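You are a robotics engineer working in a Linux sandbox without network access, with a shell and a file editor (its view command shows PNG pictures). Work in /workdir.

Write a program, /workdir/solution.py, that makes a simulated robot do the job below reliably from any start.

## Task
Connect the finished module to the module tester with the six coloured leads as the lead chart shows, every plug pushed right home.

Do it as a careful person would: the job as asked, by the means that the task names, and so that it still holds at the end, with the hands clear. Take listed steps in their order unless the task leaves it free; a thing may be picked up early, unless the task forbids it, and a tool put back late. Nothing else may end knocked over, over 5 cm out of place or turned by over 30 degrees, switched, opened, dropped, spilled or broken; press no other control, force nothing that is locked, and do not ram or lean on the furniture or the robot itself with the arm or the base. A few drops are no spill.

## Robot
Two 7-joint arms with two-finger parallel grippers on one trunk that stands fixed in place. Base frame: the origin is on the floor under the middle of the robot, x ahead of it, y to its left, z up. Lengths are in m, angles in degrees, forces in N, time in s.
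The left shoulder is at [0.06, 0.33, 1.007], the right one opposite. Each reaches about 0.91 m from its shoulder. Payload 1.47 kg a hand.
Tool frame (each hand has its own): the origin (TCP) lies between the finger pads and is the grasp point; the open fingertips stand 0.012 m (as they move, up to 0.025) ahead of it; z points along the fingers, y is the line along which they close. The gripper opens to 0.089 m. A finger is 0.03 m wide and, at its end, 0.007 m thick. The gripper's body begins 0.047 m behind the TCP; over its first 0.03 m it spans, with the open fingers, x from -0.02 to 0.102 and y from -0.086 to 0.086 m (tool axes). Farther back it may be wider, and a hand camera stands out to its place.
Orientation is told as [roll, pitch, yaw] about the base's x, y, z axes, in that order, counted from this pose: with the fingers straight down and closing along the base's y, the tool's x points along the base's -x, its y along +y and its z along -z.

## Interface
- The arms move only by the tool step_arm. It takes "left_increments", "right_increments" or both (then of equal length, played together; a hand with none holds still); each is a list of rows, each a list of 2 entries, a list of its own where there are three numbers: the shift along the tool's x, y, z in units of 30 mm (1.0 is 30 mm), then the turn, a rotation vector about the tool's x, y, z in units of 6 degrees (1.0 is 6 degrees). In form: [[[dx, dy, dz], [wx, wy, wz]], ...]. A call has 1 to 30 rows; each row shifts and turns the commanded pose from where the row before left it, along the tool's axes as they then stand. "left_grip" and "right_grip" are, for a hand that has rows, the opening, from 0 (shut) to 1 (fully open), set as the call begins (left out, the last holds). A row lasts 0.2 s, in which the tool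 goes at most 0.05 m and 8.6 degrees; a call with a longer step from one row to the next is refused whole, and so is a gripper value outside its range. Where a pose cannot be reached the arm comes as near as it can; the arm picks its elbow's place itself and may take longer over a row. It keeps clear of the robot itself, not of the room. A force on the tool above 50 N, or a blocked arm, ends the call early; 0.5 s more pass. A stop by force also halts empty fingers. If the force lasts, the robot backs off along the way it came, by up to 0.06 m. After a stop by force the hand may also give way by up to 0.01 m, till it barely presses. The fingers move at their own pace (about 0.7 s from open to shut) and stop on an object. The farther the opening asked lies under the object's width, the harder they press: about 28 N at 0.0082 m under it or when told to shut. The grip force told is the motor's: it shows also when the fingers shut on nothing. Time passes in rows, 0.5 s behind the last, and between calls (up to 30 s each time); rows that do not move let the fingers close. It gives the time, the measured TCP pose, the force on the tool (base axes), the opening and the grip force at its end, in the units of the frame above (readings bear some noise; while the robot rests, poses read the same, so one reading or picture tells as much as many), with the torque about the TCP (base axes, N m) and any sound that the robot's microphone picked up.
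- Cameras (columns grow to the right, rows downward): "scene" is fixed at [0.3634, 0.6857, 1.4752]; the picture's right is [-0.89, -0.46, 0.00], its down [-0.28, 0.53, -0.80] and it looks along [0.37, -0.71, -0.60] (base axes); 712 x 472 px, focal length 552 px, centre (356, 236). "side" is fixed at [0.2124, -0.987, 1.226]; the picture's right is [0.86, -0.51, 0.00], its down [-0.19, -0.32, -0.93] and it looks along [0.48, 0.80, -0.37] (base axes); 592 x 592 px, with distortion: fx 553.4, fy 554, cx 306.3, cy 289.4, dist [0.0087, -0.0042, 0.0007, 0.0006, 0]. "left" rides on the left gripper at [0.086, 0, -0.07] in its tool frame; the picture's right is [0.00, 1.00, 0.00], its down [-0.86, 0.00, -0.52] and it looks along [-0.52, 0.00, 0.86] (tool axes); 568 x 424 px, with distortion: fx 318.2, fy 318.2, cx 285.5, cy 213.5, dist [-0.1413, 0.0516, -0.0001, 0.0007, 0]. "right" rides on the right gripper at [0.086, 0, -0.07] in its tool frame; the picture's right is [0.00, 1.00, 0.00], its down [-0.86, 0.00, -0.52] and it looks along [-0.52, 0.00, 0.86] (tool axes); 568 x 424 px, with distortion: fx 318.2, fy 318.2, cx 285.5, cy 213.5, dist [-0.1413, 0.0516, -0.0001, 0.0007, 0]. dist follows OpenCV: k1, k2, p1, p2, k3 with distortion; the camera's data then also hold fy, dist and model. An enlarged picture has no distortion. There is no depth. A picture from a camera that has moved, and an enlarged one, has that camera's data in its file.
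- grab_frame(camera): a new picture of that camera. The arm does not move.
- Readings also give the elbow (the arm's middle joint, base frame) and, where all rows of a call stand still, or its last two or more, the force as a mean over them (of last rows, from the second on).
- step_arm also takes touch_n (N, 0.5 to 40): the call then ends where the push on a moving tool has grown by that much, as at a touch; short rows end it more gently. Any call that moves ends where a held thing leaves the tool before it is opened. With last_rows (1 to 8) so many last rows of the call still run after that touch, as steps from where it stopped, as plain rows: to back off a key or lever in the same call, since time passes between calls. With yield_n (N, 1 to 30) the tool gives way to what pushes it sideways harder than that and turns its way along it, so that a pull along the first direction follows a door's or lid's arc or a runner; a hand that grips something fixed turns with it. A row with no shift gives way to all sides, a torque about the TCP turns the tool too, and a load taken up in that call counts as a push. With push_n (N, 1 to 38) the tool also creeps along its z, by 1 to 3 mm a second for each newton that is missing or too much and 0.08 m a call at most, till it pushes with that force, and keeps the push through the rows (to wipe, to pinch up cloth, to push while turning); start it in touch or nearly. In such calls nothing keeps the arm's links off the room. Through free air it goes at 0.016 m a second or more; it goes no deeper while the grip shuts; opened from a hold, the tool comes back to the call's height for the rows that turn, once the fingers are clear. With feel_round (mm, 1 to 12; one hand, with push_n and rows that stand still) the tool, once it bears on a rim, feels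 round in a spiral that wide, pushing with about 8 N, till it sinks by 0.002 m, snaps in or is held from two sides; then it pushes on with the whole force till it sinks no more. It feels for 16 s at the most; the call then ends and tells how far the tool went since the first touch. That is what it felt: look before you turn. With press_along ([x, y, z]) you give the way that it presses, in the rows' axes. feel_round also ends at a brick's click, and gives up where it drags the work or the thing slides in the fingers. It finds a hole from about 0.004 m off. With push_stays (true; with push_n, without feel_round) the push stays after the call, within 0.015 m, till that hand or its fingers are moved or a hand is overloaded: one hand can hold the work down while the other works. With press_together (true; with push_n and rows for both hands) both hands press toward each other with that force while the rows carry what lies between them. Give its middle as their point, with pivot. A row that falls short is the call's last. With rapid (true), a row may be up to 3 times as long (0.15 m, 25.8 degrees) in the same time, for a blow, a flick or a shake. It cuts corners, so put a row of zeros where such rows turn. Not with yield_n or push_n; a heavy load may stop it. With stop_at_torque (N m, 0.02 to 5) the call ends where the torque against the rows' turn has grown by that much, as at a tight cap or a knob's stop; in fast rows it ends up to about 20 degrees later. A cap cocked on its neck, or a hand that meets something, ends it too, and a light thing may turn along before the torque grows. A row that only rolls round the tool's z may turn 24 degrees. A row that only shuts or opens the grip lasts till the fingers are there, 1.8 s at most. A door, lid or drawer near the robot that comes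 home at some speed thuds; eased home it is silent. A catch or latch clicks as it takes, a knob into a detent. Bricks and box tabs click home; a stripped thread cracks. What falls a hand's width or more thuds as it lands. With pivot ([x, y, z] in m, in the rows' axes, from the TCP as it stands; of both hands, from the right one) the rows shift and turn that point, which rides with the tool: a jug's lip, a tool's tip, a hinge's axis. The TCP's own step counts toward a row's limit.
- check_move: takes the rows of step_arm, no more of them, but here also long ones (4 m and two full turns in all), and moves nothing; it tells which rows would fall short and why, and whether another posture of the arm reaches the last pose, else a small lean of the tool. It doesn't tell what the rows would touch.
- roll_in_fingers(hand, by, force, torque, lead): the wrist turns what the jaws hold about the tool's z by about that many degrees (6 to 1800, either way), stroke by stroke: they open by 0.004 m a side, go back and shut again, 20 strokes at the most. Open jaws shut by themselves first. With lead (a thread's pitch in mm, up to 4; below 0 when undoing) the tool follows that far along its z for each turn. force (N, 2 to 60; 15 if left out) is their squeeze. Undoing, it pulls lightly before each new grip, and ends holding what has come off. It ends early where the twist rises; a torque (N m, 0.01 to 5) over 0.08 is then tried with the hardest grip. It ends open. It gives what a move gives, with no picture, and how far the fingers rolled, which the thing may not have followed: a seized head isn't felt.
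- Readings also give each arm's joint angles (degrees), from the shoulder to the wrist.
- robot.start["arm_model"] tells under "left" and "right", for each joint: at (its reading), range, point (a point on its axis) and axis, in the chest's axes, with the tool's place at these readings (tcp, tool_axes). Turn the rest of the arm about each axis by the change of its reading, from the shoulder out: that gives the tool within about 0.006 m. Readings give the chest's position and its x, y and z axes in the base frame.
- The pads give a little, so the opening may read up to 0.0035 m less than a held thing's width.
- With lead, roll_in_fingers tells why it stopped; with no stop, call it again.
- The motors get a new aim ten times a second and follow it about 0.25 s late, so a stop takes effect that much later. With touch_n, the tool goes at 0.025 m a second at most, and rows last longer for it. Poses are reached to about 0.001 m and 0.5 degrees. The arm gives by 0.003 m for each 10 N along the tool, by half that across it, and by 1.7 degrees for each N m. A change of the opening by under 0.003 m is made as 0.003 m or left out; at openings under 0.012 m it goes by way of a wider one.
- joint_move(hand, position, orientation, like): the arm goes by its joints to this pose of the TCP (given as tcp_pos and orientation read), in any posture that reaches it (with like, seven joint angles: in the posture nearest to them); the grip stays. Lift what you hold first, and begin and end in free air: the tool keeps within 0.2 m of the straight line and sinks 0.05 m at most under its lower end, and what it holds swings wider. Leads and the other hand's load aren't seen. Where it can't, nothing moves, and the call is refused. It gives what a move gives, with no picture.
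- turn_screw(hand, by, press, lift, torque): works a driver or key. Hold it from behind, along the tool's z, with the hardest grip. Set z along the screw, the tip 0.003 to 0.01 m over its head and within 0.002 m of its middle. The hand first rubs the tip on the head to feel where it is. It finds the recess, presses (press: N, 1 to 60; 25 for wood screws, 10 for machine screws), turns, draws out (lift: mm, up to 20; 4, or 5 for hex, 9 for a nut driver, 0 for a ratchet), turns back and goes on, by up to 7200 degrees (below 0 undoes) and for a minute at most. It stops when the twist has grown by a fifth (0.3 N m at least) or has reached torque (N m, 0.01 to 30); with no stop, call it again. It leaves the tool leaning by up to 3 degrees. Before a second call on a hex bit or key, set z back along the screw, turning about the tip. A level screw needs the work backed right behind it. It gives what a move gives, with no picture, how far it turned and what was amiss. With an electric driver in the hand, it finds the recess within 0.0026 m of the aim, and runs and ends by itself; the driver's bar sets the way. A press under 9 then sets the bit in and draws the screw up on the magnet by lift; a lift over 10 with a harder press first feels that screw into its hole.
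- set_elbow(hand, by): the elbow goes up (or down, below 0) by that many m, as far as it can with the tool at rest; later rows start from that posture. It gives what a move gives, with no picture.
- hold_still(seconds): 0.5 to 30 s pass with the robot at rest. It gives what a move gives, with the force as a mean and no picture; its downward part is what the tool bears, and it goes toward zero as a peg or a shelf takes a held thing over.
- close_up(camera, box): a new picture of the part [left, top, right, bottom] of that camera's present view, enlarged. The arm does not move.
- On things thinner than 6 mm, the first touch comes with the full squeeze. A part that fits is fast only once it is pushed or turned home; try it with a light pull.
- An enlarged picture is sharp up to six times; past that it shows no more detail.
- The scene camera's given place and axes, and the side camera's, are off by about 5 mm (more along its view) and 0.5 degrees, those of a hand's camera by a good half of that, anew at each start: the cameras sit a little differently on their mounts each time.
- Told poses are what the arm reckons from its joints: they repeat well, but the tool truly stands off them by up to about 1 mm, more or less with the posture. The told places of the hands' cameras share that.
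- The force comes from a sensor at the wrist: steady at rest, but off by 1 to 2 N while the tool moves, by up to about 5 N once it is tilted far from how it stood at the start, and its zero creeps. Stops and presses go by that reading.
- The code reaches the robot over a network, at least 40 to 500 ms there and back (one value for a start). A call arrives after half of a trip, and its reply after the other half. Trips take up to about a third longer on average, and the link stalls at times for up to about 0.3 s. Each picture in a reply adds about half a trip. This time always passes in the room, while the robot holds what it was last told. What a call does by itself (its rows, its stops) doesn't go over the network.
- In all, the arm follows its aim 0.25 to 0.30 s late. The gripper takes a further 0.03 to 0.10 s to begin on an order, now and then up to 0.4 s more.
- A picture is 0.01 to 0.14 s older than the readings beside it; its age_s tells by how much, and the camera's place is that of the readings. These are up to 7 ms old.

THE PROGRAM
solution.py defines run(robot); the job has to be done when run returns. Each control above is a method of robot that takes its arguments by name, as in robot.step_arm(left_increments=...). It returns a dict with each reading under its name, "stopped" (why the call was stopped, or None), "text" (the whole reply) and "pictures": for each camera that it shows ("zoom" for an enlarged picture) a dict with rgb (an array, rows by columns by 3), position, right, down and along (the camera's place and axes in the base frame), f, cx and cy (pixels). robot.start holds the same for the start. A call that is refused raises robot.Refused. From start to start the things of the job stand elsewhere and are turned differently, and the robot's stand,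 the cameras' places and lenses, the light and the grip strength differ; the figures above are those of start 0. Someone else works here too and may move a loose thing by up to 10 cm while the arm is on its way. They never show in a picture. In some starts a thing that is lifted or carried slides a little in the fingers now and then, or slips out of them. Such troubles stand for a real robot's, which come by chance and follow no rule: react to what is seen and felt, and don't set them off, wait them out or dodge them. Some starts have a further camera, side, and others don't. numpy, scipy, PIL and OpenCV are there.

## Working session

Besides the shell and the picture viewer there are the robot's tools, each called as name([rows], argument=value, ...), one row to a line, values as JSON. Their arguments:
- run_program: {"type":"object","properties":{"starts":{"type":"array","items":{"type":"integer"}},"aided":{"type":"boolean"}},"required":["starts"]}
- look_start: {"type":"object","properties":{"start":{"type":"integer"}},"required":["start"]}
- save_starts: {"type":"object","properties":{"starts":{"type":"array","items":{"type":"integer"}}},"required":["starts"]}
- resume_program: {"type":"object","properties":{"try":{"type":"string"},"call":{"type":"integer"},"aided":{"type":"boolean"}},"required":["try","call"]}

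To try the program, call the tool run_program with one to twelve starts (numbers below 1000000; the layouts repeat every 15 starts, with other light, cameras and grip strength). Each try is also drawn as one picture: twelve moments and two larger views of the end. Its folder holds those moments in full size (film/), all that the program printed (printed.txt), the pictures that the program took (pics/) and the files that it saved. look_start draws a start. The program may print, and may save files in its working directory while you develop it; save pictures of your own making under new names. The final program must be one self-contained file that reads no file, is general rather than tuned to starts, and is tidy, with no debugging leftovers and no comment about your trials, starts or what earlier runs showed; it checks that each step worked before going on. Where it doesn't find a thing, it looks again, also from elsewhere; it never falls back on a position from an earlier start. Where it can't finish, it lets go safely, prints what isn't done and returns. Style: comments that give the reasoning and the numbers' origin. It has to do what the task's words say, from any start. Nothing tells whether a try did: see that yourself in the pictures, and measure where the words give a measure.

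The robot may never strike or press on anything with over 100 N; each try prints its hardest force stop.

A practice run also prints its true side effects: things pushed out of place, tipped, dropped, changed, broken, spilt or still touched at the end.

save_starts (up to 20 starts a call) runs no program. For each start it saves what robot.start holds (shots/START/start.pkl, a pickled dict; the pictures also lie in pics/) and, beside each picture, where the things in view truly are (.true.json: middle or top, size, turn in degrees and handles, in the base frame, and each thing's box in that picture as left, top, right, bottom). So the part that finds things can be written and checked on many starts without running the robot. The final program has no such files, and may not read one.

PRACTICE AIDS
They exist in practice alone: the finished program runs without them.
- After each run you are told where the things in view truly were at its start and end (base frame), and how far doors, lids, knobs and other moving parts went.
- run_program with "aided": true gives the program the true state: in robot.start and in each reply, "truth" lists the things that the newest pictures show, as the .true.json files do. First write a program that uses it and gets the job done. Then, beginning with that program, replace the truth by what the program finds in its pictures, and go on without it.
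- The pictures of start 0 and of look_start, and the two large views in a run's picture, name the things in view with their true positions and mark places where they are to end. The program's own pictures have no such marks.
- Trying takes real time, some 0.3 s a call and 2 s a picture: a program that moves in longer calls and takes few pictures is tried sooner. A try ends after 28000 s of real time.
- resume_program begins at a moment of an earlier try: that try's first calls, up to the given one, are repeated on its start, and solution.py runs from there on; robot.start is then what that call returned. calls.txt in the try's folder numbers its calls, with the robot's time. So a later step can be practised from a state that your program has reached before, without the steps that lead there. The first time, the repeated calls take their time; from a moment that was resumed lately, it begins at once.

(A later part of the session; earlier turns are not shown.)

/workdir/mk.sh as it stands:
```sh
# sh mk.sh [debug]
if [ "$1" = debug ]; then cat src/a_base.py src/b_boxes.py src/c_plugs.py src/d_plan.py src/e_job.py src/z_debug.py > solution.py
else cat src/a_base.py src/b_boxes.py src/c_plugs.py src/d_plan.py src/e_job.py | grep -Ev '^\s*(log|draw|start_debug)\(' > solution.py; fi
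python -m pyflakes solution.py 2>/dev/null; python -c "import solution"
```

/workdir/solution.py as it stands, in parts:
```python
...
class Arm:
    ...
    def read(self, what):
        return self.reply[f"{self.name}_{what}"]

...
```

```bash
cd /workdir; grep -v '  seen' runs/026_start1006/log.txt | cut -c1-200 | head -30; sh mk.sh; awk 'length>120' solution.py; wc -l solution.py; cat src/b_boxes.py
```

```text
@105s white [-0.159 -0.059] 93 -> module left rear fwd 4 0
  hover 2 q 0.83 moved [1.757 1.487 0.033] 0 rise -1.9 z 7.4 
  [d1]
  took: short 0.3 0.015
  laid -0.0 True
  NOTE hooked [ 0.526 -0.107  0.94  92.496  2.3   -0.1  ] [0.3, -0.1, -0.1]
   go [  0.54   -0.121   0.88  152.496   0.      0.   ] [  0.54   -0.12    0.88  152.399  -0.1     0.3  ] True None
  NOTE hooked [  0.532  -0.114   0.94  152.399  -0.2     0.3  ] [0.1, -0.1, 0.2]
   go [ 0.54  -0.121  0.88  67.496 30.     0.   ] [  0.534  -0.117   0.914 116.522  12.5     0.098] False None
  NOTE hooked [  0.488  -0.072   0.94  116.6    12.5     0.   ] [0.3, -0.8, 0.3]
   go [  0.54   -0.121   0.88  182.496 -25.      0.   ] [  0.54   -0.121   0.881 182.058 -25.1     0.091] True None
   go [  0.54   -0.121   1.04  182.058 -25.1     0.091] [  0.54   -0.12    1.04  182.158 -25.1     0.091] True None
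  TROUBLE test
@191s white [-0.088 -0.067] 3 -> module left rear fwd 4 0
  hover 2 q 0.96 moved [-1.541  1.103  0.639] 0 rise -0.2 z 8.0 
  [d2]
  took: short 0.6 0.015
  laid 0.1 True
  NOTE hooked [ 0.569 -0.094  0.941  2.7    3.9    0.   ] [0.2, -0.2, 0.1]
   go [ 0.576 -0.099  0.881 62.7    0.     0.   ] [ 0.576 -0.099  0.88  62.401  0.3    0.1  ] True None
  NOTE hooked [ 0.553 -0.08   0.94  62.301  0.3    0.2  ] [0.3, 0.2, 0.0]
   go [  0.576  -0.099   0.88  -22.3    30.      0.   ] [  0.576  -0.099   0.88  -22.05   30.2    -0.086] True None
  NOTE hooked [  0.576  -0.1     0.94  -22.     30.1    -0.173] [0.2, 0.1, 0.3]
   go [  0.576  -0.099   0.88   92.7   -25.      0.   ] [  0.576  -0.099   0.88   92.816 -24.7     0.182] True None
   go [  0.576  -0.099   1.04   92.816 -24.7     0.182] [  0.576  -0.099   1.04   92.685 -25.     -0.181] True None
  TROUBLE test
@283s white [-0.111 -0.131] -41 -> (array([ 0.131, -0.393]), 0) right body back -20 0
  hover 2 q 0.79 moved [-0.801 -1.969 -0.627] 0 rise -0.9 z 6.7 
  [d3]
  took: short 1.4 0.015
1751 solution.py


# ---------------------------------------------------------------- the module and the tester

class Box:
    """The module or the tester: the middle of its socket row and the way into its sockets."""

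    def __init__(self, kind, middle, yaw):
        self.kind, self.middle, self.yaw = kind, np.asarray(middle), yaw
        self.inward, self.left = heading(yaw), heading(yaw + 90)
        self.sockets = self.middle + np.outer((2.5 - np.arange(6)) * PITCH, self.left)

    def socket(self, label):
        return self.sockets[LABELS[self.kind].index(label)]


def disc(radius, size, cell):
    """A disc with a soft rim, in a square of 2 * size + 1 cells."""
    distance = np.hypot(*np.mgrid[-size:size + 1, -size:size + 1]) * cell
    return np.float32(np.clip((radius - distance) / cell + 0.5, 0, 1))


def peak_offset(before, at, after):
    """Where the parabola through three samples has its top, in samples."""
    return np.clip(0.5 * (after - before) / np.maximum(2 * at - before - after, 1e-9), -1, 1)


def find_rings(view, middle, left, half_width, half_height, cell, reach=0.012, least=0.7):
    """Socket rings in the picture, as points on the upright plane through middle.

    The picture is redrawn on that plane, where each socket is a pale round ring about a dark
    hole. The lowest of the three colour channels makes both fronts dark.
    """
    across, up = np.meshgrid(np.arange(-half_width, half_width, cell), np.arange(-half_height, half_height, cell))
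    plane = middle + across[..., None] * left + up[..., None] * UP
    flat = view.sample(view.project(plane)).min(2)
    size = round(reach / cell)
    ring = cv2.GaussianBlur(disc(RING_RADIUS, size, cell) - disc(HOLE_RADIUS, size, cell), (0, 0), 1.0)
    match = cv2.matchTemplate(flat, ring, cv2.TM_CCOEFF_NORMED)
    peaks = (match > least) & (match == cv2.dilate(match, np.ones((size, size), np.uint8)))
    found = []
    for row, column in np.argwhere(peaks[1:-1, 1:-1]) + 1:
        found.append(plane[row + size, column + size]
                     + cell * peak_offset(*match[row, column - 1:column + 2]) * left
                     + cell * peak_offset(*match[row - 1:row + 2, column]) * UP)
    return np.array(found).reshape(-1, 3)


def spot_box(view, kind, distance):
    """A first estimate of a box from one picture, supposing its front about so far ahead."""
    rings = find_rings(view, np.array([view.at[0] + distance, view.at[1], view.at[2] - 0.15]),
                       heading(90), 0.4, 0.1, 0.001, least=0.6)
    # The row is level: put the rings at one height, and let the known pitch give the scale.
    rays = rings - view.at
    level = rays / -rays[:, 2:]
    ends = [(a, b) for a in level for b in level if a[1] > b[1]]
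    # Shortest first: every second ring of the two boxes together also makes an even row.
    for first, last in sorted(ends, key=lambda pair: np.linalg.norm(pair[0] - pair[1])):
        drop = 5 * PITCH / np.linalg.norm(first - last)
        row = np.linspace(first, last, 6)
        misses = np.linalg.norm(row[:, None] - level, axis=2).min(1) * drop
        box = Box(kind, view.at + row.mean(0) * drop, bearing(first - last) - 90)
        if misses.max() > 0.005 or abs(box.yaw) > 40:
            continue
        between = view.sample(view.project((box.sockets[1:] + box.sockets[:-1])[None] / 2))[0]
        orange = between[:, 0] > 2 * between[:, 2]
        if np.all(orange == (kind == "module")):       # the module's front is orange, the tester's slate
            return box
    return None


def adjust(box, sightings):
    """Fit the box and the camera's offset on its mount to rings seen from several sides.

    Weights: rings are found to about 0.2 pixels, a told pose is good to about 0.3 mm and 0.06
    degrees, and the camera sits within about 3 mm and 0.3 degrees of its told place.
    """
    def misfit(x):
        sockets = Box(box.kind, x[:3], np.degrees(x[3])).sockets
        parts = [x[4:7] / 0.003, x[7:10] / 0.005]
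        for (picture, which, pixels), own in zip(sightings, x[10:].reshape(-1, 6)):
            error = (View(picture, x[4:10] + own).project(sockets[which]) - pixels).ravel() / 0.2
            parts += [error / (1 + (error / 3) ** 2) ** 0.25, own[:3] / 0.0003, own[3:] / 0.001]
        return np.concatenate(parts)

    start = np.r_[box.middle, np.radians(box.yaw), np.zeros(6 + 6 * len(sightings))]
    fit = least_squares(misfit, start, x_scale=0.001)
    if np.sqrt(np.mean(fit.fun ** 2)) > 2:
        raise Trouble(f"the pictures of the {box.kind} do not agree")
    return Box(box.kind, fit.x[:3], np.degrees(fit.x[3])), fit.x[4:10]


def measure_box(arm, kind):
    """Find a box with this arm's camera, then measure it closely and calibrate the camera on it."""
    box = None
    for x, across, height in ((0.50, 0.12, 0.93), (0.46, 0.26, 0.95), (0.46, 0.0, 0.95), (0.53, 0.16, 0.91)):
        arm.must_go(pose([x, across * arm.side, height], 0, 32), opening=WIDE_OPEN, settle=2)
        view = arm.look()
        box = spot_box(view, kind, 0.31) or spot_box(view, kind, 0.25) or spot_box(view, kind, 0.38)
        if box:
            break
    else:
        raise Trouble(f"the {kind} was not found")
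    # Turning the hand about the row shows where the camera sits on it; the row stays in the
    # part of the picture that the fingers leave free.
    sightings = []
    for turn, tilt, back, over in ((0, 30, 0.09, 0.06), (25, 18, 0.06, 0.08), (50, 25, 0.1, 0.085), (5, 5, 0.05, 0.1)):
        yaw = box.yaw + turn * arm.side
        arm.must_go(pose(box.middle - back * heading(yaw) + over * UP, yaw, tilt), settle=3)
        picture = arm.picture()
        view = View(picture, np.zeros(6))
        rings = find_rings(view, box.middle, box.left, 0.13, 0.03, 0.0005, least=0.85)
        gaps = np.linalg.norm(rings[:, None] - box.sockets, axis=2)
        seen, which = np.nonzero(gaps < 0.012)
        if len(seen) >= 3:
            sightings.append((picture, which, view.project(rings[seen])))
    if len(sightings) < 3:
        raise Trouble(f"the {kind}'s sockets were not seen from close by")
    box, arm.camera_offset = adjust(box, sightings)
    return box


def lid_map(view, box, margin=0.0):
    """The strip of labels along the front of the box's top, and so much about it, as seen from above."""
    inward, across = np.meshgrid(np.arange(0.003 - margin, 0.0345 + margin, CELL),
                                 np.arange(-0.114 - margin, 0.1145 + margin, CELL), indexing="ij")
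    plane = box.middle + inward[..., None] * box.inward + across[..., None] * box.left + LID[box.kind] * UP
    return cv2.GaussianBlur(view.sample(view.project(plane)).mean(-1), (0, 0), 0.8)


def follow_box(view, box, labels):
    """The box as it stands now, found by the map of its labels that was made when it was measured."""
    for turns, margin in ((np.arange(-30, 31, 1.5), 0.1), (np.arange(-1.5, 1.51, 0.1), 0.005)):
        found = []
        for turned in (Box(box.kind, box.middle, box.yaw + turn) for turn in turns):
            match = cv2.matchTemplate(lid_map(view, turned, margin), labels, cv2.TM_CCOEFF_NORMED)
            _, score, _, (column, row) = cv2.minMaxLoc(match[1:-1, 1:-1])
            inward = CELL * (row + 1 + peak_offset(*match[row:row + 3, column + 1])) - margin
            across = CELL * (column + 1 + peak_offset(*match[row + 1, column:column + 3])) - margin
            found.append((score, Box(box.kind, box.middle + inward * turned.inward + across * turned.left, turned.yaw)))
        score, box = max(found, key=lambda each: each[0])
    if score < 0.6:
        raise Trouble(f"the {box.kind} was not found again")
    return box
```

```bash
cd /workdir && wc -l solution.py && awk 'length>120' solution.py | head && python -c "import ast;ast.parse(open('solution.py').read())" && grep -n "log(\|draw(\|start_debug\|truth" solution.py | head; mkdir -p old/src027 && cp src/* old/src027/ && cp solution.py old/src027/
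```

```text
1751 solution.py
430:    logs = np.log(rgb + 5)
```

```bash
cd /workdir && sed -n 1,480p solution.py
```

```text
"""Connect the battery module to the module tester with the six test leads.

The hands' cameras measure the two boxes and find the plugs. Lead by lead, each plug is taken from
above, laid nearer first if need be, felt into its socket, pushed until it snaps, and then looked at.
Cords spring and drag, so every plug is looked at afresh before it is taken.
"""
from collections import Counter
from contextlib import suppress
from functools import cached_property
from itertools import chain, islice, permutations, product

import cv2
import numpy as np
from scipy.optimize import least_squares
from scipy.spatial.transform import Rotation

# The lead chart: colour -> (module socket, tester socket).
CHART = {"black": ("B-", "COM"), "blue": ("B1", "V1"), "green": ("B2", "V2"),
         "yellow": ("B3", "V3"), "red": ("B+", "V4"), "white": ("NTC", "TEMP")}
# The socket labels as printed on the two fronts, from left to right.
LABELS = {"module": ("B-", "B1", "B2", "B3", "B+", "NTC"),
          "tester": ("TEMP", "COM", "V1", "V2", "V3", "V4")}

# Sizes of the equipment (m), measured in calibrated close pictures.
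PITCH = 0.038            # from socket to socket
SOCKET_HEIGHT = 0.045    # socket axis over the bench
LID = {"module": 0.04, "tester": 0.047}      # the top's front edge over the socket axis
RING_RADIUS, HOLE_RADIUS = 0.009, 0.0025
PLUG_RADIUS = 0.0075
BODY_HALF = 0.015        # the plug's body is 30 mm long; its middle is the plug's origin
PIN_TIP = 0.031          # the pin stands 16 mm out of the body

CELL = 0.001             # of the maps that show things from above
WIDE_OPEN = 0.089
UP = np.array([0.0, 0.0, 1.0])
FINGERS_DOWN = np.diag([-1.0, 1.0, -1.0])


class Trouble(Exception):
    """A step did not work; whoever catches this looks again or gives up."""
    weight = 1               # at 8 in all, a lead is begun anew


class Covered(Trouble):
    """The fingers landed on something that lies over the plug."""


class Caught(Trouble):
    """A carried plug was held back by a cord; each further pull puts the other leads at risk."""
    weight = 4


class Stuck(Trouble):
    """Nothing was found that could be done, so doing the same again will hardly help."""
    weight = 4


def heading(yaw):
    return np.array([np.cos(np.radians(yaw)), np.sin(np.radians(yaw)), 0.0])


def bearing(vector):
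    return np.degrees(np.arctan2(vector[1], vector[0]))


def wrap(angle, middle=0.0):
    return (angle - middle + 180.0) % 360.0 - 180.0 + middle


def pose(position, yaw, tilt, lean=0.0):
    """A hand pose. Yaw is not wrapped, so it also tells which way round the wrist is wound.

    At a positive tilt the fingers point along the yaw's heading and the camera trails low; lean
    turns the hand about that heading.
    """
    return np.array([*position, yaw, tilt, lean])


def axes_of(hand_pose):
    yaw, tilt, lean = hand_pose[3:]
    return Rotation.from_euler("ZXY", [yaw, lean, -tilt], degrees=True).as_matrix() @ FINGERS_DOWN


def pose_from(position, turn, near_yaw):
    """The hand pose that is turned so from the one with the fingers straight down."""
    yaw, lean, pitch = turn.as_euler("ZXY", degrees=True)
    return pose(position, wrap(yaw, near_yaw), -pitch, lean)


def shifted(hand_pose, shift):
    return hand_pose + np.r_[shift, 0.0, 0.0, 0.0]


class View:
    """One picture with its camera, corrected by the camera's offset on its mount."""

    def __init__(self, picture, offset, bench_tint=None):
        self.rgb, self.bench_tint = picture["rgb"].astype(np.float32), bench_tint
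        told = Rotation.from_matrix(np.column_stack([picture[k] for k in ("right", "down", "along")]))
        self.at = picture["position"] + told.apply(offset[:3])
        self.axes = (told * Rotation.from_rotvec(offset[3:])).as_matrix()
        self.focal = np.array([picture["f"], picture.get("fy", picture["f"])])
        self.centre = np.array([picture["cx"], picture["cy"]])
        self.dist = np.array(picture.get("dist", np.zeros(5)), float)

    def project(self, points):
        """Pixels of points; what lies behind the camera or far outside its view lands off the picture."""
        local = (np.asarray(points) - self.at) @ self.axes
        x, y = np.moveaxis(local[..., :2] / np.maximum(local[..., 2:], 1e-4), -1, 0)
        k1, k2, p1, p2, k3 = self.dist
        r2 = np.minimum(x * x + y * y, 2.0)
        radial = 1 + r2 * (k1 + r2 * (k2 + r2 * k3))
        bent = np.stack([x * radial + 2 * p1 * x * y + p2 * (r2 + 2 * x * x),
                         y * radial + 2 * p2 * x * y + p1 * (r2 + 2 * y * y)], -1)
        return np.clip(bent * self.focal + self.centre, -5000, 5000)

    def sample(self, pixels, image=None):
        image = self.rgb if image is None else image
        return cv2.remap(image, np.float32(pixels), None, cv2.INTER_LINEAR)

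    @cached_property
    def colours(self):
        return colour_maps(self)

    @cached_property
    def soft(self):
        """The picture for finding edges: the root evens out light and shade, and hue counts
        threefold, since shadows have edges but no hue."""
        soft = np.sqrt(cv2.GaussianBlur(self.rgb, (0, 0), 1.2))
        return soft + 2 * (soft - soft.mean(-1, keepdims=True))


class Arm:
    """One arm, with the pose it was last sent to and the calibration of its camera."""

    # Elbow up, clear of the bench, wrist wound so that it can turn freely toward the middle.
    PARK_JOINTS = [-17, -13, 0, 125, 0, 68, -137]

    def __init__(self, robot, name):
        self.robot, self.name = robot, name
        self.side = 1 if name == "left" else -1
        self.shoulder = np.array(robot.start["chest position"]) + robot.start["arm_model"][name]["point"][0]
        self.park_pose = pose([0.45, 0.45 * self.side, 1.0], 60 * self.side, 0)
        self.camera_offset = np.zeros(6)
        self.bench_tint = None                     # as this arm's camera sees it
        self.reply = robot.start
        self.aim = self.measured(0.0)
        self.parked = False
        self.strained = False                      # a move was stopped by a force that could have shifted a box
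        self.first_picture = robot.start["pictures"][name]
        self.mount = {key: (self.first_picture[key] - self.aim[:3] * (key == "position")) @ axes_of(self.aim)
                      for key in ("position", "right", "down", "along")}

    def read(self, what):
        return self.reply[f"{self.name}_{what}"]

    def measured(self, near_yaw):
        turn = Rotation.from_euler("xyz", self.read("orientation"), degrees=True)
        return pose_from(self.read("tcp_pos"), turn, near_yaw)

    def trace(self, path, step, turn):
        """The poses, one a row, from the present aim through the path's corners."""
        poses = [self.aim]
        for corner in path:
            change = corner - poses[-1]
            count = max(np.linalg.norm(change[:3]) / step, np.linalg.norm(change[3:]) / turn, 1)
            poses += list(np.linspace(poses[-1], corner, int(np.ceil(count)) + 1)[1:])
        return poses

    @staticmethod
    def rows(poses):
        """Rows for step_arm: shifts in units of 30 mm, turns in units of 6 degrees."""
        rows = []
        for a, b in zip(poses, poses[1:]):
            turn = Rotation.from_matrix(axes_of(a).T @ axes_of(b)).as_rotvec(degrees=True)
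            rows.append([((b - a)[:3] @ axes_of(a) / 0.03).tolist(), (turn / 6).tolist()])
        return rows

    def reaches(self, hand_pose):
        """A quick test from the link lengths: the wrist lies 0.247 m behind the TCP and 0.076 m off
        the tool's axis, and gets 0.64 m from the shoulder."""
        fingers = axes_of(hand_pose)[:, 2]
        wrist = hand_pose[:3] - 0.247 * fingers - self.shoulder
        along = wrist @ fingers
        return np.hypot(along, np.linalg.norm(wrist - along * fingers) - 0.076) < 0.637

    def drawn_in(self, hand_pose):
        """The pose, moved toward the shoulder as far as is needed to bring it within reach."""
        inward = -heading(bearing(hand_pose[:3] - self.shoulder))
        nearer = (shifted(hand_pose, step * inward) for step in np.arange(0, 0.3, 0.01))
        return next(filter(self.reaches, nearer), hand_pose)

    def wound(self, yaw, position):
        """This yaw as the wrist reaches it from the park posture. Its end stop lies some 30 degrees
        to the inside of the line from the shoulder."""
        return wrap(yaw, bearing(position - self.shoulder) + 152 * self.side)

    def can_follow(self, path):
        rows = self.rows(self.trace(path, 0.6, 40.0))
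        try:
            return "every row is in reach" in self.robot.check_move(**{f"{self.name}_increments": rows})["text"]
        except self.robot.Refused:
            return False

    def send(self, poses, **options):
        """One call of step_arm. Later rows count from the pose then read, so errors do not add up."""
        self.parked = False
        try:
            self.reply = self.robot.step_arm(**{f"{self.name}_increments": self.rows([self.aim, *poses])}, **options)
        except self.robot.Refused as refusal:
            raise Trouble(f"the {self.name} arm refused a move: {refusal}")
        self.aim = self.measured((self.aim[3] + poses[-1][3]) / 2)
        self.strained |= bool(self.reply["stopped"]) and "push_n" not in options and options.get("touch_n", 50) > 5

    def go(self, *path, step=0.04, opening=None, settle=0, **options):
        """Follow the path, then rest for so many rows. Tells whether the whole of it was run."""
        poses = self.trace([*path, *[path[-1]] * settle], step, 7.0)
        if opening is not None:
            options[f"{self.name}_grip"] = opening / WIDE_OPEN
        while len(poses) > 1:
            self.send(poses[1:31], **options)
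            # The arm gives 3 mm for each 10 N, so only a larger miss means that it fell short.
            give = 0.005 + 0.0004 * np.linalg.norm(self.read("ft_force"))
            miss = self.aim - poses[:31][-1]
            if self.reply["stopped"] or np.linalg.norm(miss[:3]) > give or np.abs(miss[3:]).max() > 3:
                return False
            poses = self.trace(poses[31:], 1.001 * step, 7.01)
        return True

    def must_go(self, *path, **options):
        if not self.go(*path, **options):
            raise Trouble(f"the {self.name} arm did not get there ({self.reply['stopped'] or 'out of reach'})")

    def grip(self, opening):
        self.go(self.aim, opening=opening)
        return self.read("width")

    def reset_posture(self):
        """From a place well clear of the bench: go by the joints to the known park posture."""
        try:
            self.reply = self.robot.joint_move(hand=self.name, position=self.park_pose[:3].tolist(),
                                               orientation=[0, 0, float(self.park_pose[3])], like=self.PARK_JOINTS)
        except self.robot.Refused as refusal:
            raise Trouble(f"the {self.name} arm cannot be parked: {refusal}")
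        self.aim = self.measured(self.park_pose[3])
        self.parked = True

    def picture(self, box=None):
        if box is None:
            return self.robot.grab_frame(camera=self.name)["pictures"][self.name]
        return self.robot.close_up(camera=self.name, box=box)["pictures"]["zoom"]

    def look(self):
        return View(self.picture(), self.camera_offset, self.bench_tint)

    def look_at(self, point, radius):
        """An enlarged picture of what lies within radius of a point."""
        axes = axes_of(self.aim)
        camera = View({**self.first_picture, **{key: axes @ self.mount[key] for key in ("right", "down", "along")},
                       "position": self.aim[:3] + axes @ self.mount["position"]}, self.camera_offset)
        size = np.array(camera.rgb.shape[1::-1])
        half = min(radius * camera.focal[0] / np.linalg.norm(point - camera.at), size[1] / 2 - 1)
        middle = np.clip(camera.project(point), half, size - half)
        box = np.r_[middle - half, middle + half].astype(int).tolist()
        return View(self.picture(box), self.camera_offset, self.bench_tint)


# ---------------------------------------------------------------- the module and the tester

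class Box:
    """The module or the tester: the middle of its socket row and the way into its sockets."""

    def __init__(self, kind, middle, yaw):
        self.kind, self.middle, self.yaw = kind, np.asarray(middle), yaw
        self.inward, self.left = heading(yaw), heading(yaw + 90)
        self.sockets = self.middle + np.outer((2.5 - np.arange(6)) * PITCH, self.left)

    def socket(self, label):
        return self.sockets[LABELS[self.kind].index(label)]


def disc(radius, size, cell):
    """A disc with a soft rim, in a square of 2 * size + 1 cells."""
    distance = np.hypot(*np.mgrid[-size:size + 1, -size:size + 1]) * cell
    return np.float32(np.clip((radius - distance) / cell + 0.5, 0, 1))


def peak_offset(before, at, after):
    """Where the parabola through three samples has its top, in samples."""
    return np.clip(0.5 * (after - before) / np.maximum(2 * at - before - after, 1e-9), -1, 1)


def find_rings(view, middle, left, half_width, half_height, cell, reach=0.012, least=0.7):
    """Socket rings in the picture, as points on the upright plane through middle.

    The picture is redrawn on that plane, where each socket is a pale round ring about a dark
    hole. The lowest of the three colour channels makes both fronts dark.
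    """
    across, up = np.meshgrid(np.arange(-half_width, half_width, cell), np.arange(-half_height, half_height, cell))
    plane = middle + across[..., None] * left + up[..., None] * UP
    flat = view.sample(view.project(plane)).min(2)
    size = round(reach / cell)
    ring = cv2.GaussianBlur(disc(RING_RADIUS, size, cell) - disc(HOLE_RADIUS, size, cell), (0, 0), 1.0)
    match = cv2.matchTemplate(flat, ring, cv2.TM_CCOEFF_NORMED)
    peaks = (match > least) & (match == cv2.dilate(match, np.ones((size, size), np.uint8)))
    found = []
    for row, column in np.argwhere(peaks[1:-1, 1:-1]) + 1:
        found.append(plane[row + size, column + size]
                     + cell * peak_offset(*match[row, column - 1:column + 2]) * left
                     + cell * peak_offset(*match[row - 1:row + 2, column]) * UP)
    return np.array(found).reshape(-1, 3)


def spot_box(view, kind, distance):
    """A first estimate of a box from one picture, supposing its front about so far ahead."""
    rings = find_rings(view, np.array([view.at[0] + distance, view.at[1], view.at[2] - 0.15]),
                       heading(90), 0.4, 0.1, 0.001, least=0.6)
    # The row is level: put the rings at one height, and let the known pitch give the scale.
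    rays = rings - view.at
    level = rays / -rays[:, 2:]
    ends = [(a, b) for a in level for b in level if a[1] > b[1]]
    # Shortest first: every second ring of the two boxes together also makes an even row.
    for first, last in sorted(ends, key=lambda pair: np.linalg.norm(pair[0] - pair[1])):
        drop = 5 * PITCH / np.linalg.norm(first - last)
        row = np.linspace(first, last, 6)
        misses = np.linalg.norm(row[:, None] - level, axis=2).min(1) * drop
        box = Box(kind, view.at + row.mean(0) * drop, bearing(first - last) - 90)
        if misses.max() > 0.005 or abs(box.yaw) > 40:
            continue
        between = view.sample(view.project((box.sockets[1:] + box.sockets[:-1])[None] / 2))[0]
        orange = between[:, 0] > 2 * between[:, 2]
        if np.all(orange == (kind == "module")):       # the module's front is orange, the tester's slate
            return box
    return None


def adjust(box, sightings):
    """Fit the box and the camera's offset on its mount to rings seen from several sides.

    Weights: rings are found to about 0.2 pixels, a told pose is good to about 0.3 mm and 0.06
    degrees, and the camera sits within about 3 mm and 0.3 degrees of its told place.
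    """
    def misfit(x):
        sockets = Box(box.kind, x[:3], np.degrees(x[3])).sockets
        parts = [x[4:7] / 0.003, x[7:10] / 0.005]
        for (picture, which, pixels), own in zip(sightings, x[10:].reshape(-1, 6)):
            error = (View(picture, x[4:10] + own).project(sockets[which]) - pixels).ravel() / 0.2
            parts += [error / (1 + (error / 3) ** 2) ** 0.25, own[:3] / 0.0003, own[3:] / 0.001]
        return np.concatenate(parts)

    start = np.r_[box.middle, np.radians(box.yaw), np.zeros(6 + 6 * len(sightings))]
    fit = least_squares(misfit, start, x_scale=0.001)
    if np.sqrt(np.mean(fit.fun ** 2)) > 2:
        raise Trouble(f"the pictures of the {box.kind} do not agree")
    return Box(box.kind, fit.x[:3], np.degrees(fit.x[3])), fit.x[4:10]


def measure_box(arm, kind):
    """Find a box with this arm's camera, then measure it closely and calibrate the camera on it."""
    box = None
    for x, across, height in ((0.50, 0.12, 0.93), (0.46, 0.26, 0.95), (0.46, 0.0, 0.95), (0.53, 0.16, 0.91)):
        arm.must_go(pose([x, across * arm.side, height], 0, 32), opening=WIDE_OPEN, settle=2)
        view = arm.look()
        box = spot_box(view, kind, 0.31) or spot_box(view, kind, 0.25) or spot_box(view, kind, 0.38)
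        if box:
            break
    else:
        raise Trouble(f"the {kind} was not found")
    # Turning the hand about the row shows where the camera sits on it; the row stays in the
    # part of the picture that the fingers leave free.
    sightings = []
    for turn, tilt, back, over in ((0, 30, 0.09, 0.06), (25, 18, 0.06, 0.08), (50, 25, 0.1, 0.085), (5, 5, 0.05, 0.1)):
        yaw = box.yaw + turn * arm.side
        arm.must_go(pose(box.middle - back * heading(yaw) + over * UP, yaw, tilt), settle=3)
        picture = arm.picture()
        view = View(picture, np.zeros(6))
        rings = find_rings(view, box.middle, box.left, 0.13, 0.03, 0.0005, least=0.85)
        gaps = np.linalg.norm(rings[:, None] - box.sockets, axis=2)
        seen, which = np.nonzero(gaps < 0.012)
        if len(seen) >= 3:
            sightings.append((picture, which, view.project(rings[seen])))
    if len(sightings) < 3:
        raise Trouble(f"the {kind}'s sockets were not seen from close by")
    box, arm.camera_offset = adjust(box, sightings)
    return box


def lid_map(view, box, margin=0.0):
    """The strip of labels along the front of the box's top, and so much about it, as seen from above."""
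    inward, across = np.meshgrid(np.arange(0.003 - margin, 0.0345 + margin, CELL),
                                 np.arange(-0.114 - margin, 0.1145 + margin, CELL), indexing="ij")
    plane = box.middle + inward[..., None] * box.inward + across[..., None] * box.left + LID[box.kind] * UP
    return cv2.GaussianBlur(view.sample(view.project(plane)).mean(-1), (0, 0), 0.8)


def follow_box(view, box, labels):
    """The box as it stands now, found by the map of its labels that was made when it was measured."""
    for turns, margin in ((np.arange(-30, 31, 1.5), 0.1), (np.arange(-1.5, 1.51, 0.1), 0.005)):
        found = []
        for turned in (Box(box.kind, box.middle, box.yaw + turn) for turn in turns):
            match = cv2.matchTemplate(lid_map(view, turned, margin), labels, cv2.TM_CCOEFF_NORMED)
            _, score, _, (column, row) = cv2.minMaxLoc(match[1:-1, 1:-1])
            inward = CELL * (row + 1 + peak_offset(*match[row:row + 3, column + 1])) - margin
            across = CELL * (column + 1 + peak_offset(*match[row + 1, column:column + 3])) - margin
            found.append((score, Box(box.kind, box.middle + inward * turned.inward + across * turned.left, turned.yaw)))
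        score, box = max(found, key=lambda each: each[0])
    if score < 0.6:
        raise Trouble(f"the {box.kind} was not found again")
    return box


# ---------------------------------------------------------------- seeing the plugs

# Tint (log red/green, log blue/green) of the leads, counted from the bench's brown so that a
# camera's colour cast drops out. Black and white share the tint of grey.
TINTS = {"blue": (-0.65, 0.79), "green": (-0.86, -0.35), "yellow": (0.03, -1.2), "red": (0.85, 0.12)}
GREY_TINT = (-0.14, 0.18)

# The plug's three convex parts, each as (place along the axis, radius): cone, body and pin.
PLUG_PARTS = (((-0.025, 0.0028), (-0.015, 0.0042)),
              ((-0.015, 0.0064), (-0.0141, 0.0074), (0.0145, 0.0074), (0.015, 0.0069)),
              ((0.015, 0.002), (0.028, 0.002), (0.030, 0.0014), (PIN_TIP, 0.0004)))


def ramp(value, low, high):
    return np.clip((value - low) / (high - low), 0, 1)


def tint_and_light(rgb):
    logs = np.log(rgb + 5)
    return logs[..., [0, 2]] - logs[..., 1:2], logs.mean(-1)


def colour_maps(view):
    """For the bench and for each lead colour, how much each pixel looks like it (0 to 1)."""
    tint, light = tint_and_light(cv2.GaussianBlur(view.rgb, (0, 0), 0.8))
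    calm = tint_and_light(cv2.GaussianBlur(view.rgb, (0, 0), 1.5))[0] - view.bench_tint
    tint = tint - view.bench_tint
    maps = {"bench": ramp(np.linalg.norm(calm, axis=-1), 0.15, 0.09)}
    for colour, own in TINTS.items():
        share = tint @ own / np.dot(own, own)
        aside = np.abs(tint @ (own[1], -own[0])) / np.dot(own, own)
        least = 0.4 if colour == "blue" else 0.25          # grey lies a quarter of the way to blue
        maps[colour] = ramp(share, least, least + 0.3) * ramp(aside / np.maximum(share, 0.01), 0.55, 0.35)
    # A shadow keeps the bench's tint, so it is not taken for black; light is judged against the bench nearby.
    weight = np.float32(maps["bench"]) + 1e-3
    size = (int(view.focal[0] / 5),) * 2                   # about 50 mm of the bench, enlarged or not
    lit, share = (cv2.blur(cv2.blur(image, size), size) for image in (weight * light, weight))
    light = light - lit / share
    grey = ramp(np.linalg.norm(calm - GREY_TINT, axis=-1), 0.20, 0.12)
    maps["black"] = grey * ramp(light, 0.1, -0.1)
    maps["white"] = grey * ramp(light, 0.1, 0.3)
    maps["dark"] = ramp(light, -0.35, -0.55)               # a black cord is too thin to show its tint from afar
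    return {name: np.float32(image) for name, image in maps.items()}


class Plug:
    """A plug: the middle of its body, and the yaw and the rise (degrees) of the way its pin points."""

    def __init__(self, colour, centre, yaw, rise=0.0):
        self.colour, self.centre, self.yaw, self.rise = colour, np.asarray(centre), yaw, rise
        self.axes = Rotation.from_euler("ZY", [yaw, -rise], degrees=True).as_matrix()
        self.along = self.axes[:, 0]
        self.tip = self.centre + PIN_TIP * self.along
        self.trust = 1.6         # what a plug that is clearly seen gets
        self.fresh = True        # nothing has been moved since it was seen

    def moved(self, by):
        """Shifted along, across and up its own axes, and turned in yaw and rise."""
        return Plug(self.colour, self.centre + self.axes @ by[:3], self.yaw + by[3], self.rise + by[4])

    def is_near(self, other, distance):
        return np.linalg.norm(self.centre - other.centre) < distance

    def apart(self, other):
        """The distance as seen from above."""
        return np.linalg.norm((self.centre - other.centre)[:2])

    def place(self, points):
        return self.centre + points @ self.axes.T
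```

run_program(starts=[39,53,30,21,35,47,33,37,42,43,44,40])

```text
start 39: the program ran to its end; ended at 2105 s after 848 calls; force stops 0; side effects: none; picture: runs/027_start39/film.png
truly, at the start (base frame, m): black test lead middle [0.56, 0.122, 0.743]; black test plug middle [0.612, 0.005, 0.747], turned -169.0 degrees; black test plug middle [0.557, -0.007, 0.747], turned -169.0 degrees; blue test lead middle [0.753, 0.401, 0.743]; blue test plug middle [0.869, 0.457, 0.747], turned -77.0 degrees; blue test plug middle [0.881, 0.402, 0.747], turned -77.0 degrees; green test lead middle [0.537, -0.354, 0.743]; green test plug middle [0.66, -0.319, 0.747], turned -86.0 degrees; green test plug middle [0.664, -0.375, 0.747], turned -87.0 degrees; yellow test lead middle [0.779, 0.266, 0.743]; yellow test plug middle [0.874, 0.347, 0.747], turned -56.0 degrees; yellow test plug middle [0.906, 0.301, 0.747], turned -56.0 degrees; red test lead middle [0.769, -0.406, 0.743]; red test plug middle [0.886, -0.353, 0.747], turned -78.0 degrees; red test plug middle [0.897, -0.408, 0.747], turned -78.0 degrees; white test lead middle [0.633, -0.254, 0.743]
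truly, at the end (base frame, m): black test lead middle [0.603, 0.043, 0.777]; black test plug middle [0.64, 0.188, 0.785], turned -83.0 degrees; black test plug middle [0.676, -0.108, 0.785], turned -90.0 degrees; blue test lead middle [0.565, -0.003, 0.765]; blue test plug middle [0.644, 0.15, 0.785], turned -84.0 degrees; blue test plug middle [0.676, -0.146, 0.785], turned -90.0 degrees; green test lead middle [0.603, -0.057, 0.773]; green test plug middle [0.676, -0.184, 0.785], turned -90.0 degrees; green test plug middle [0.648, 0.112, 0.785], turned -86.0 degrees; yellow test lead middle [0.575, -0.081, 0.771]; yellow test plug middle [0.652, 0.074, 0.785], turned 96.0 degrees; yellow test plug middle [0.676, -0.222, 0.785], turned -90.0 degrees; red test lead middle [0.571, -0.117, 0.765]; red test plug middle [0.656, 0.036, 0.785], turned -84.0 degrees; red test plug middle [0.676, -0.26, 0.785], turned -90.0 degrees; white test lead middle [0.551, -0.051, 0.754]
  The left hand takes the black plug for the module by its rear, to plug it in.
  362 s  The left hand takes the black plug for the tester by its body, to lay it at [0.59  0.084].
  420 s  The right hand takes the white plug for the module by its body, to lay it at [ 0.618 -0.07 ].
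  475 s  The right hand takes the white plug for the module by its rear, to plug it in.
  524 s  Looking again: the white plug sits badly in the fingers.
  527 s  The right hand takes the white plug for the module by its rear, to plug it in.
  596 s  The right hand takes the white plug for the tester by its rear, to plug it in.
  676 s  The right hand takes the black plug for the tester by its rear, to plug it in.
  769 s  The right hand takes the green plug for the module by its body, to lay it at [0.594 0.049].
  848 s  The right hand takes the green plug for the tester by its rear, to plug it in.
  921 s  The left hand takes the green plug for the module by its rear, to plug it in.
  959 s  Looking again: the green plug did not get there.
  992 s  The left hand takes the green plug for the module by its rear, to plug it in.
 1068 s  The left hand takes the yellow plug for the tester by its body, to lay it at [0.598 0.028].
 1144 s  The left hand takes the yellow plug for the module by its rear, to plug it in.
 1251 s  The right hand takes the yellow plug for the tester by its rear, to plug it in.
 1311 s  Looking again: the yellow plug sits badly in the fingers.
 1315 s  The right hand takes the yellow plug for the tester by its rear, to plug it in.
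 1399 s  The left hand takes the blue plug for the tester by its body, to lay it at [0.583 0.028].
 1477 s  The left hand takes the blue plug for the module by its rear, to plug it in.
 1556 s  Looking again: the blue plug did not go into the module.
 1570 s  The left hand takes the blue plug for the module by its rear, to plug it in.
 1655 s  The blue plug stands 6.2 mm out of the module: pushing it again.
 1703 s  The right hand takes the blue plug for the tester by its rear, to plug it in.
 1779 s  The right hand takes the red plug for the module by its body, to lay it at [ 0.587 -0.035].
 1860 s  The right hand takes the red plug for the tester by its pin, to lay it at [ 0.602 -0.28 ].
 1919 s  The right hand takes the red plug for the tester by its rear, to plug it in.
 1992 s  The left hand takes the red plug for the module by its rear, to plug it in.
 2105 s  All twelve plugs were seen right home; the widest gap is 0.5 mm.

start 53: the program ran to its end; ended at 1680 s after 759 calls; force stops 0; side effects: none; picture: runs/027_start53/film.png
truly, at the start (base frame, m): black test lead middle [0.558, 0.271, 0.744]; black test plug middle [0.585, 0.145, 0.747], turned 179.0 degrees; black test plug middle [0.53, 0.145, 0.747], turned 179.0 degrees; blue test lead middle [0.536, 0.456, 0.743]; blue test plug middle [0.642, 0.528, 0.747], turned -68.0 degrees; blue test plug middle [0.663, 0.476, 0.747], turned -68.0 degrees; green test lead middle [0.793, -0.265, 0.743]; green test plug middle [0.912, -0.217, 0.747], turned -81.0 degrees; green test plug middle [0.921, -0.272, 0.747], turned -81.0 degrees; yellow test lead middle [0.584, 0.365, 0.744]; yellow test plug middle [0.706, 0.407, 0.747], turned -84.0 degrees; yellow test plug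 middle [0.712, 0.351, 0.747], turned -83.0 degrees; red test lead middle [0.602, -0.411, 0.743]; red test plug middle [0.699, -0.327, 0.747], turned -62.0 degrees; red test plug middle [0.725, -0.377, 0.747], turned -62.0 degrees; white test lead middle [0.639, -0.142, 0.743]
truly, at the end (base frame, m): black test lead middle [0.573, 0.136, 0.763]; black test plug middle [0.652, 0.297, 0.785], turned -89.0 degrees; black test plug middle [0.667, -0.009, 0.785], turned 92.0 degrees; blue test lead middle [0.568, 0.103, 0.768]; blue test plug middle [0.653, 0.259, 0.785], turned -89.0 degrees; blue test plug middle [0.668, -0.047, 0.785], turned -88.0 degrees; green test lead middle [0.569, 0.067, 0.766]; green test plug middle [0.653, 0.221, 0.785], turned -89.0 degrees; green test plug middle [0.669, -0.085, 0.785], turned -89.0 degrees; yellow test lead middle [0.571, 0.027, 0.769]; yellow test plug middle [0.67, -0.123, 0.785], turned 92.0 degrees; yellow test plug middle [0.654, 0.183, 0.785], turned 91.0 degrees; red test lead middle [0.572, -0.014, 0.769]; red test plug middle [0.654, 0.145, 0.785], turned -89.0 degrees; red test plug middle [0.672, -0.161, 0.785], turned -88.0 degrees; white test lead middle [0.542, 0.059, 0.754]
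   93 s  Lifting the yellow lead clear of the others.
   93 s  The left hand takes the yellow plug for the module by its body, to lay it at [0.779 0.412].
  222 s  The left hand takes the white plug for the module by its rear, to plug it in.
  294 s  The left hand takes the white plug for the tester by its rear, to plug it in.
  364 s  The left hand takes the black plug for the tester by its body, to lay it at [0.596 0.061].
  423 s  The right hand takes the black plug for the tester by its rear, to plug it in.
  502 s  The left hand takes the black plug for the module by its rear, to plug it in.
  518 s  Looking again: the fingers do not get down to the black plug.
  522 s  The left hand takes the black plug for the module by its rear, to lay it at [0.595 0.215].
  564 s  The left hand takes the black plug for the module by its rear, to plug it in.
  635 s  The right hand takes the green plug for the module by its body, to lay it at [ 0.595 -0.051].
  710 s  The right hand takes the green plug for the tester by its body, to lay it at [ 0.613 -0.163].
  772 s  The right hand takes the green plug for the tester by its rear, to plug it in.
  844 s  The left hand takes the green plug for the module by its rear, to plug it in.
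  920 s  The left hand takes the yellow plug for the tester by its body, to lay it at [0.606 0.138].
  984 s  The left hand takes the yellow plug for the module by its rear, to plug it in.
 1061 s  The left hand takes the yellow plug for the tester by its cone, to lay it at [ 0.596 -0.121].
 1126 s  The right hand takes the yellow plug for the tester by its rear, to plug it in.
 1192 s  The left hand takes the blue plug for the tester by its body, to lay it at [0.616 0.068].
 1259 s  The left hand takes the blue plug for the module by its rear, to plug it in.
 1332 s  The right hand takes the blue plug for the tester by its rear, to plug it in.
 1397 s  The right hand takes the red plug for the module by its body, to lay it at [0.581 0.054].
 1461 s  The right hand takes the red plug for the tester by its rear, to plug it in.
 1524 s  The left hand takes the red plug for the module by its rear, to plug it in.
 1572 s  Looking again: the red plug sits badly in the fingers.
 1577 s  The left hand takes the red plug for the module by its rear, to plug it in.
 1680 s  All twelve plugs were seen right home; the widest gap is -0.3 mm.

start 30: the program ran to its end; ended at 2800 s after 1066 calls; force stops 0; side effects: none; picture: runs/027_start30/film.png
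truly, at the start (base frame, m): black test lead middle [0.645, 0.029, 0.743]; black test plug middle [0.639, -0.101, 0.747], turned 160.0 degrees; black test plug middle [0.586, -0.082, 0.747], turned 160.0 degrees; blue test lead middle [0.79, 0.343, 0.743]; blue test plug middle [0.913, 0.308, 0.747], turned -119.0 degrees; blue test plug middle [0.887, 0.259, 0.747], turned -119.0 degrees; green test lead middle [0.614, -0.412, 0.745]; green test plug middle [0.74, -0.418, 0.747], turned -102.0 degrees; green test plug middle [0.73, -0.472, 0.747], turned -104.0 degrees; yellow test lead middle [0.608, 0.215, 0.743]; yellow test plug middle [0.734, 0.241, 0.747], turned -91.0 degrees; yellow test plug middle [0.733, 0.185, 0.747], turned -91.0 degrees; red test lead middle [0.721, -0.57, 0.743]; red test plug middle [0.84, -0.521, 0.747], turned -80.0 degrees; red test plug middle [0.849, -0.577, 0.747], turned -80.0 degrees; white test lead middle [0.566, -0.29, 0.744]
truly, at the end (base frame, m): black test lead middle [0.597, -0.054, 0.776]; black test plug middle [0.675, 0.097, 0.785], turned 88.0 degrees; black test plug middle [0.676, -0.208, 0.785], turned 89.0 degrees; blue test lead middle [0.798, 0.346, 0.743]; blue test plug middle [0.915, 0.311, 0.748], turned -118.0 degrees; blue test plug middle [0.913, 0.292, 0.748], turned -105.0 degrees; green test lead middle [0.583, -0.129, 0.771]; green test plug middle [0.676, -0.284, 0.785], turned 90.0 degrees; green test plug middle [0.672, 0.021, 0.785], turned 89.0 degrees; yellow test lead middle [0.581, -0.168, 0.771]; yellow test plug middle [0.676, -0.322, 0.785], turned 90.0 degrees; yellow test plug middle [0.67, -0.016, 0.785], turned 88.0 degrees; red test lead middle [0.581, -0.208, 0.769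]; red test plug middle [0.668, -0.054, 0.785], turned -93.0 degrees; red test plug middle [0.676, -0.36, 0.785], turned -90.0 degrees; white test lead middle [0.552, -0.134, 0.756]
 the blue lead can be taken.
 2110 s  Looking again: no plug of the blue lead can be taken.
 2114 s  Lifting the blue lead clear of the others.
 2117 s  Lifting the blue lead clear of the others.
 2120 s  Looking again: no plug of the blue lead can be taken.
 2124 s  Looking again: no plug of the blue lead can be taken.
 2128 s  Lifting the blue lead clear of the others.
 2131 s  Lifting the blue lead clear of the others.
 2134 s  Looking again: no plug of the blue lead can be taken.
 2137 s  Looking again: no plug of the blue lead can be taken.
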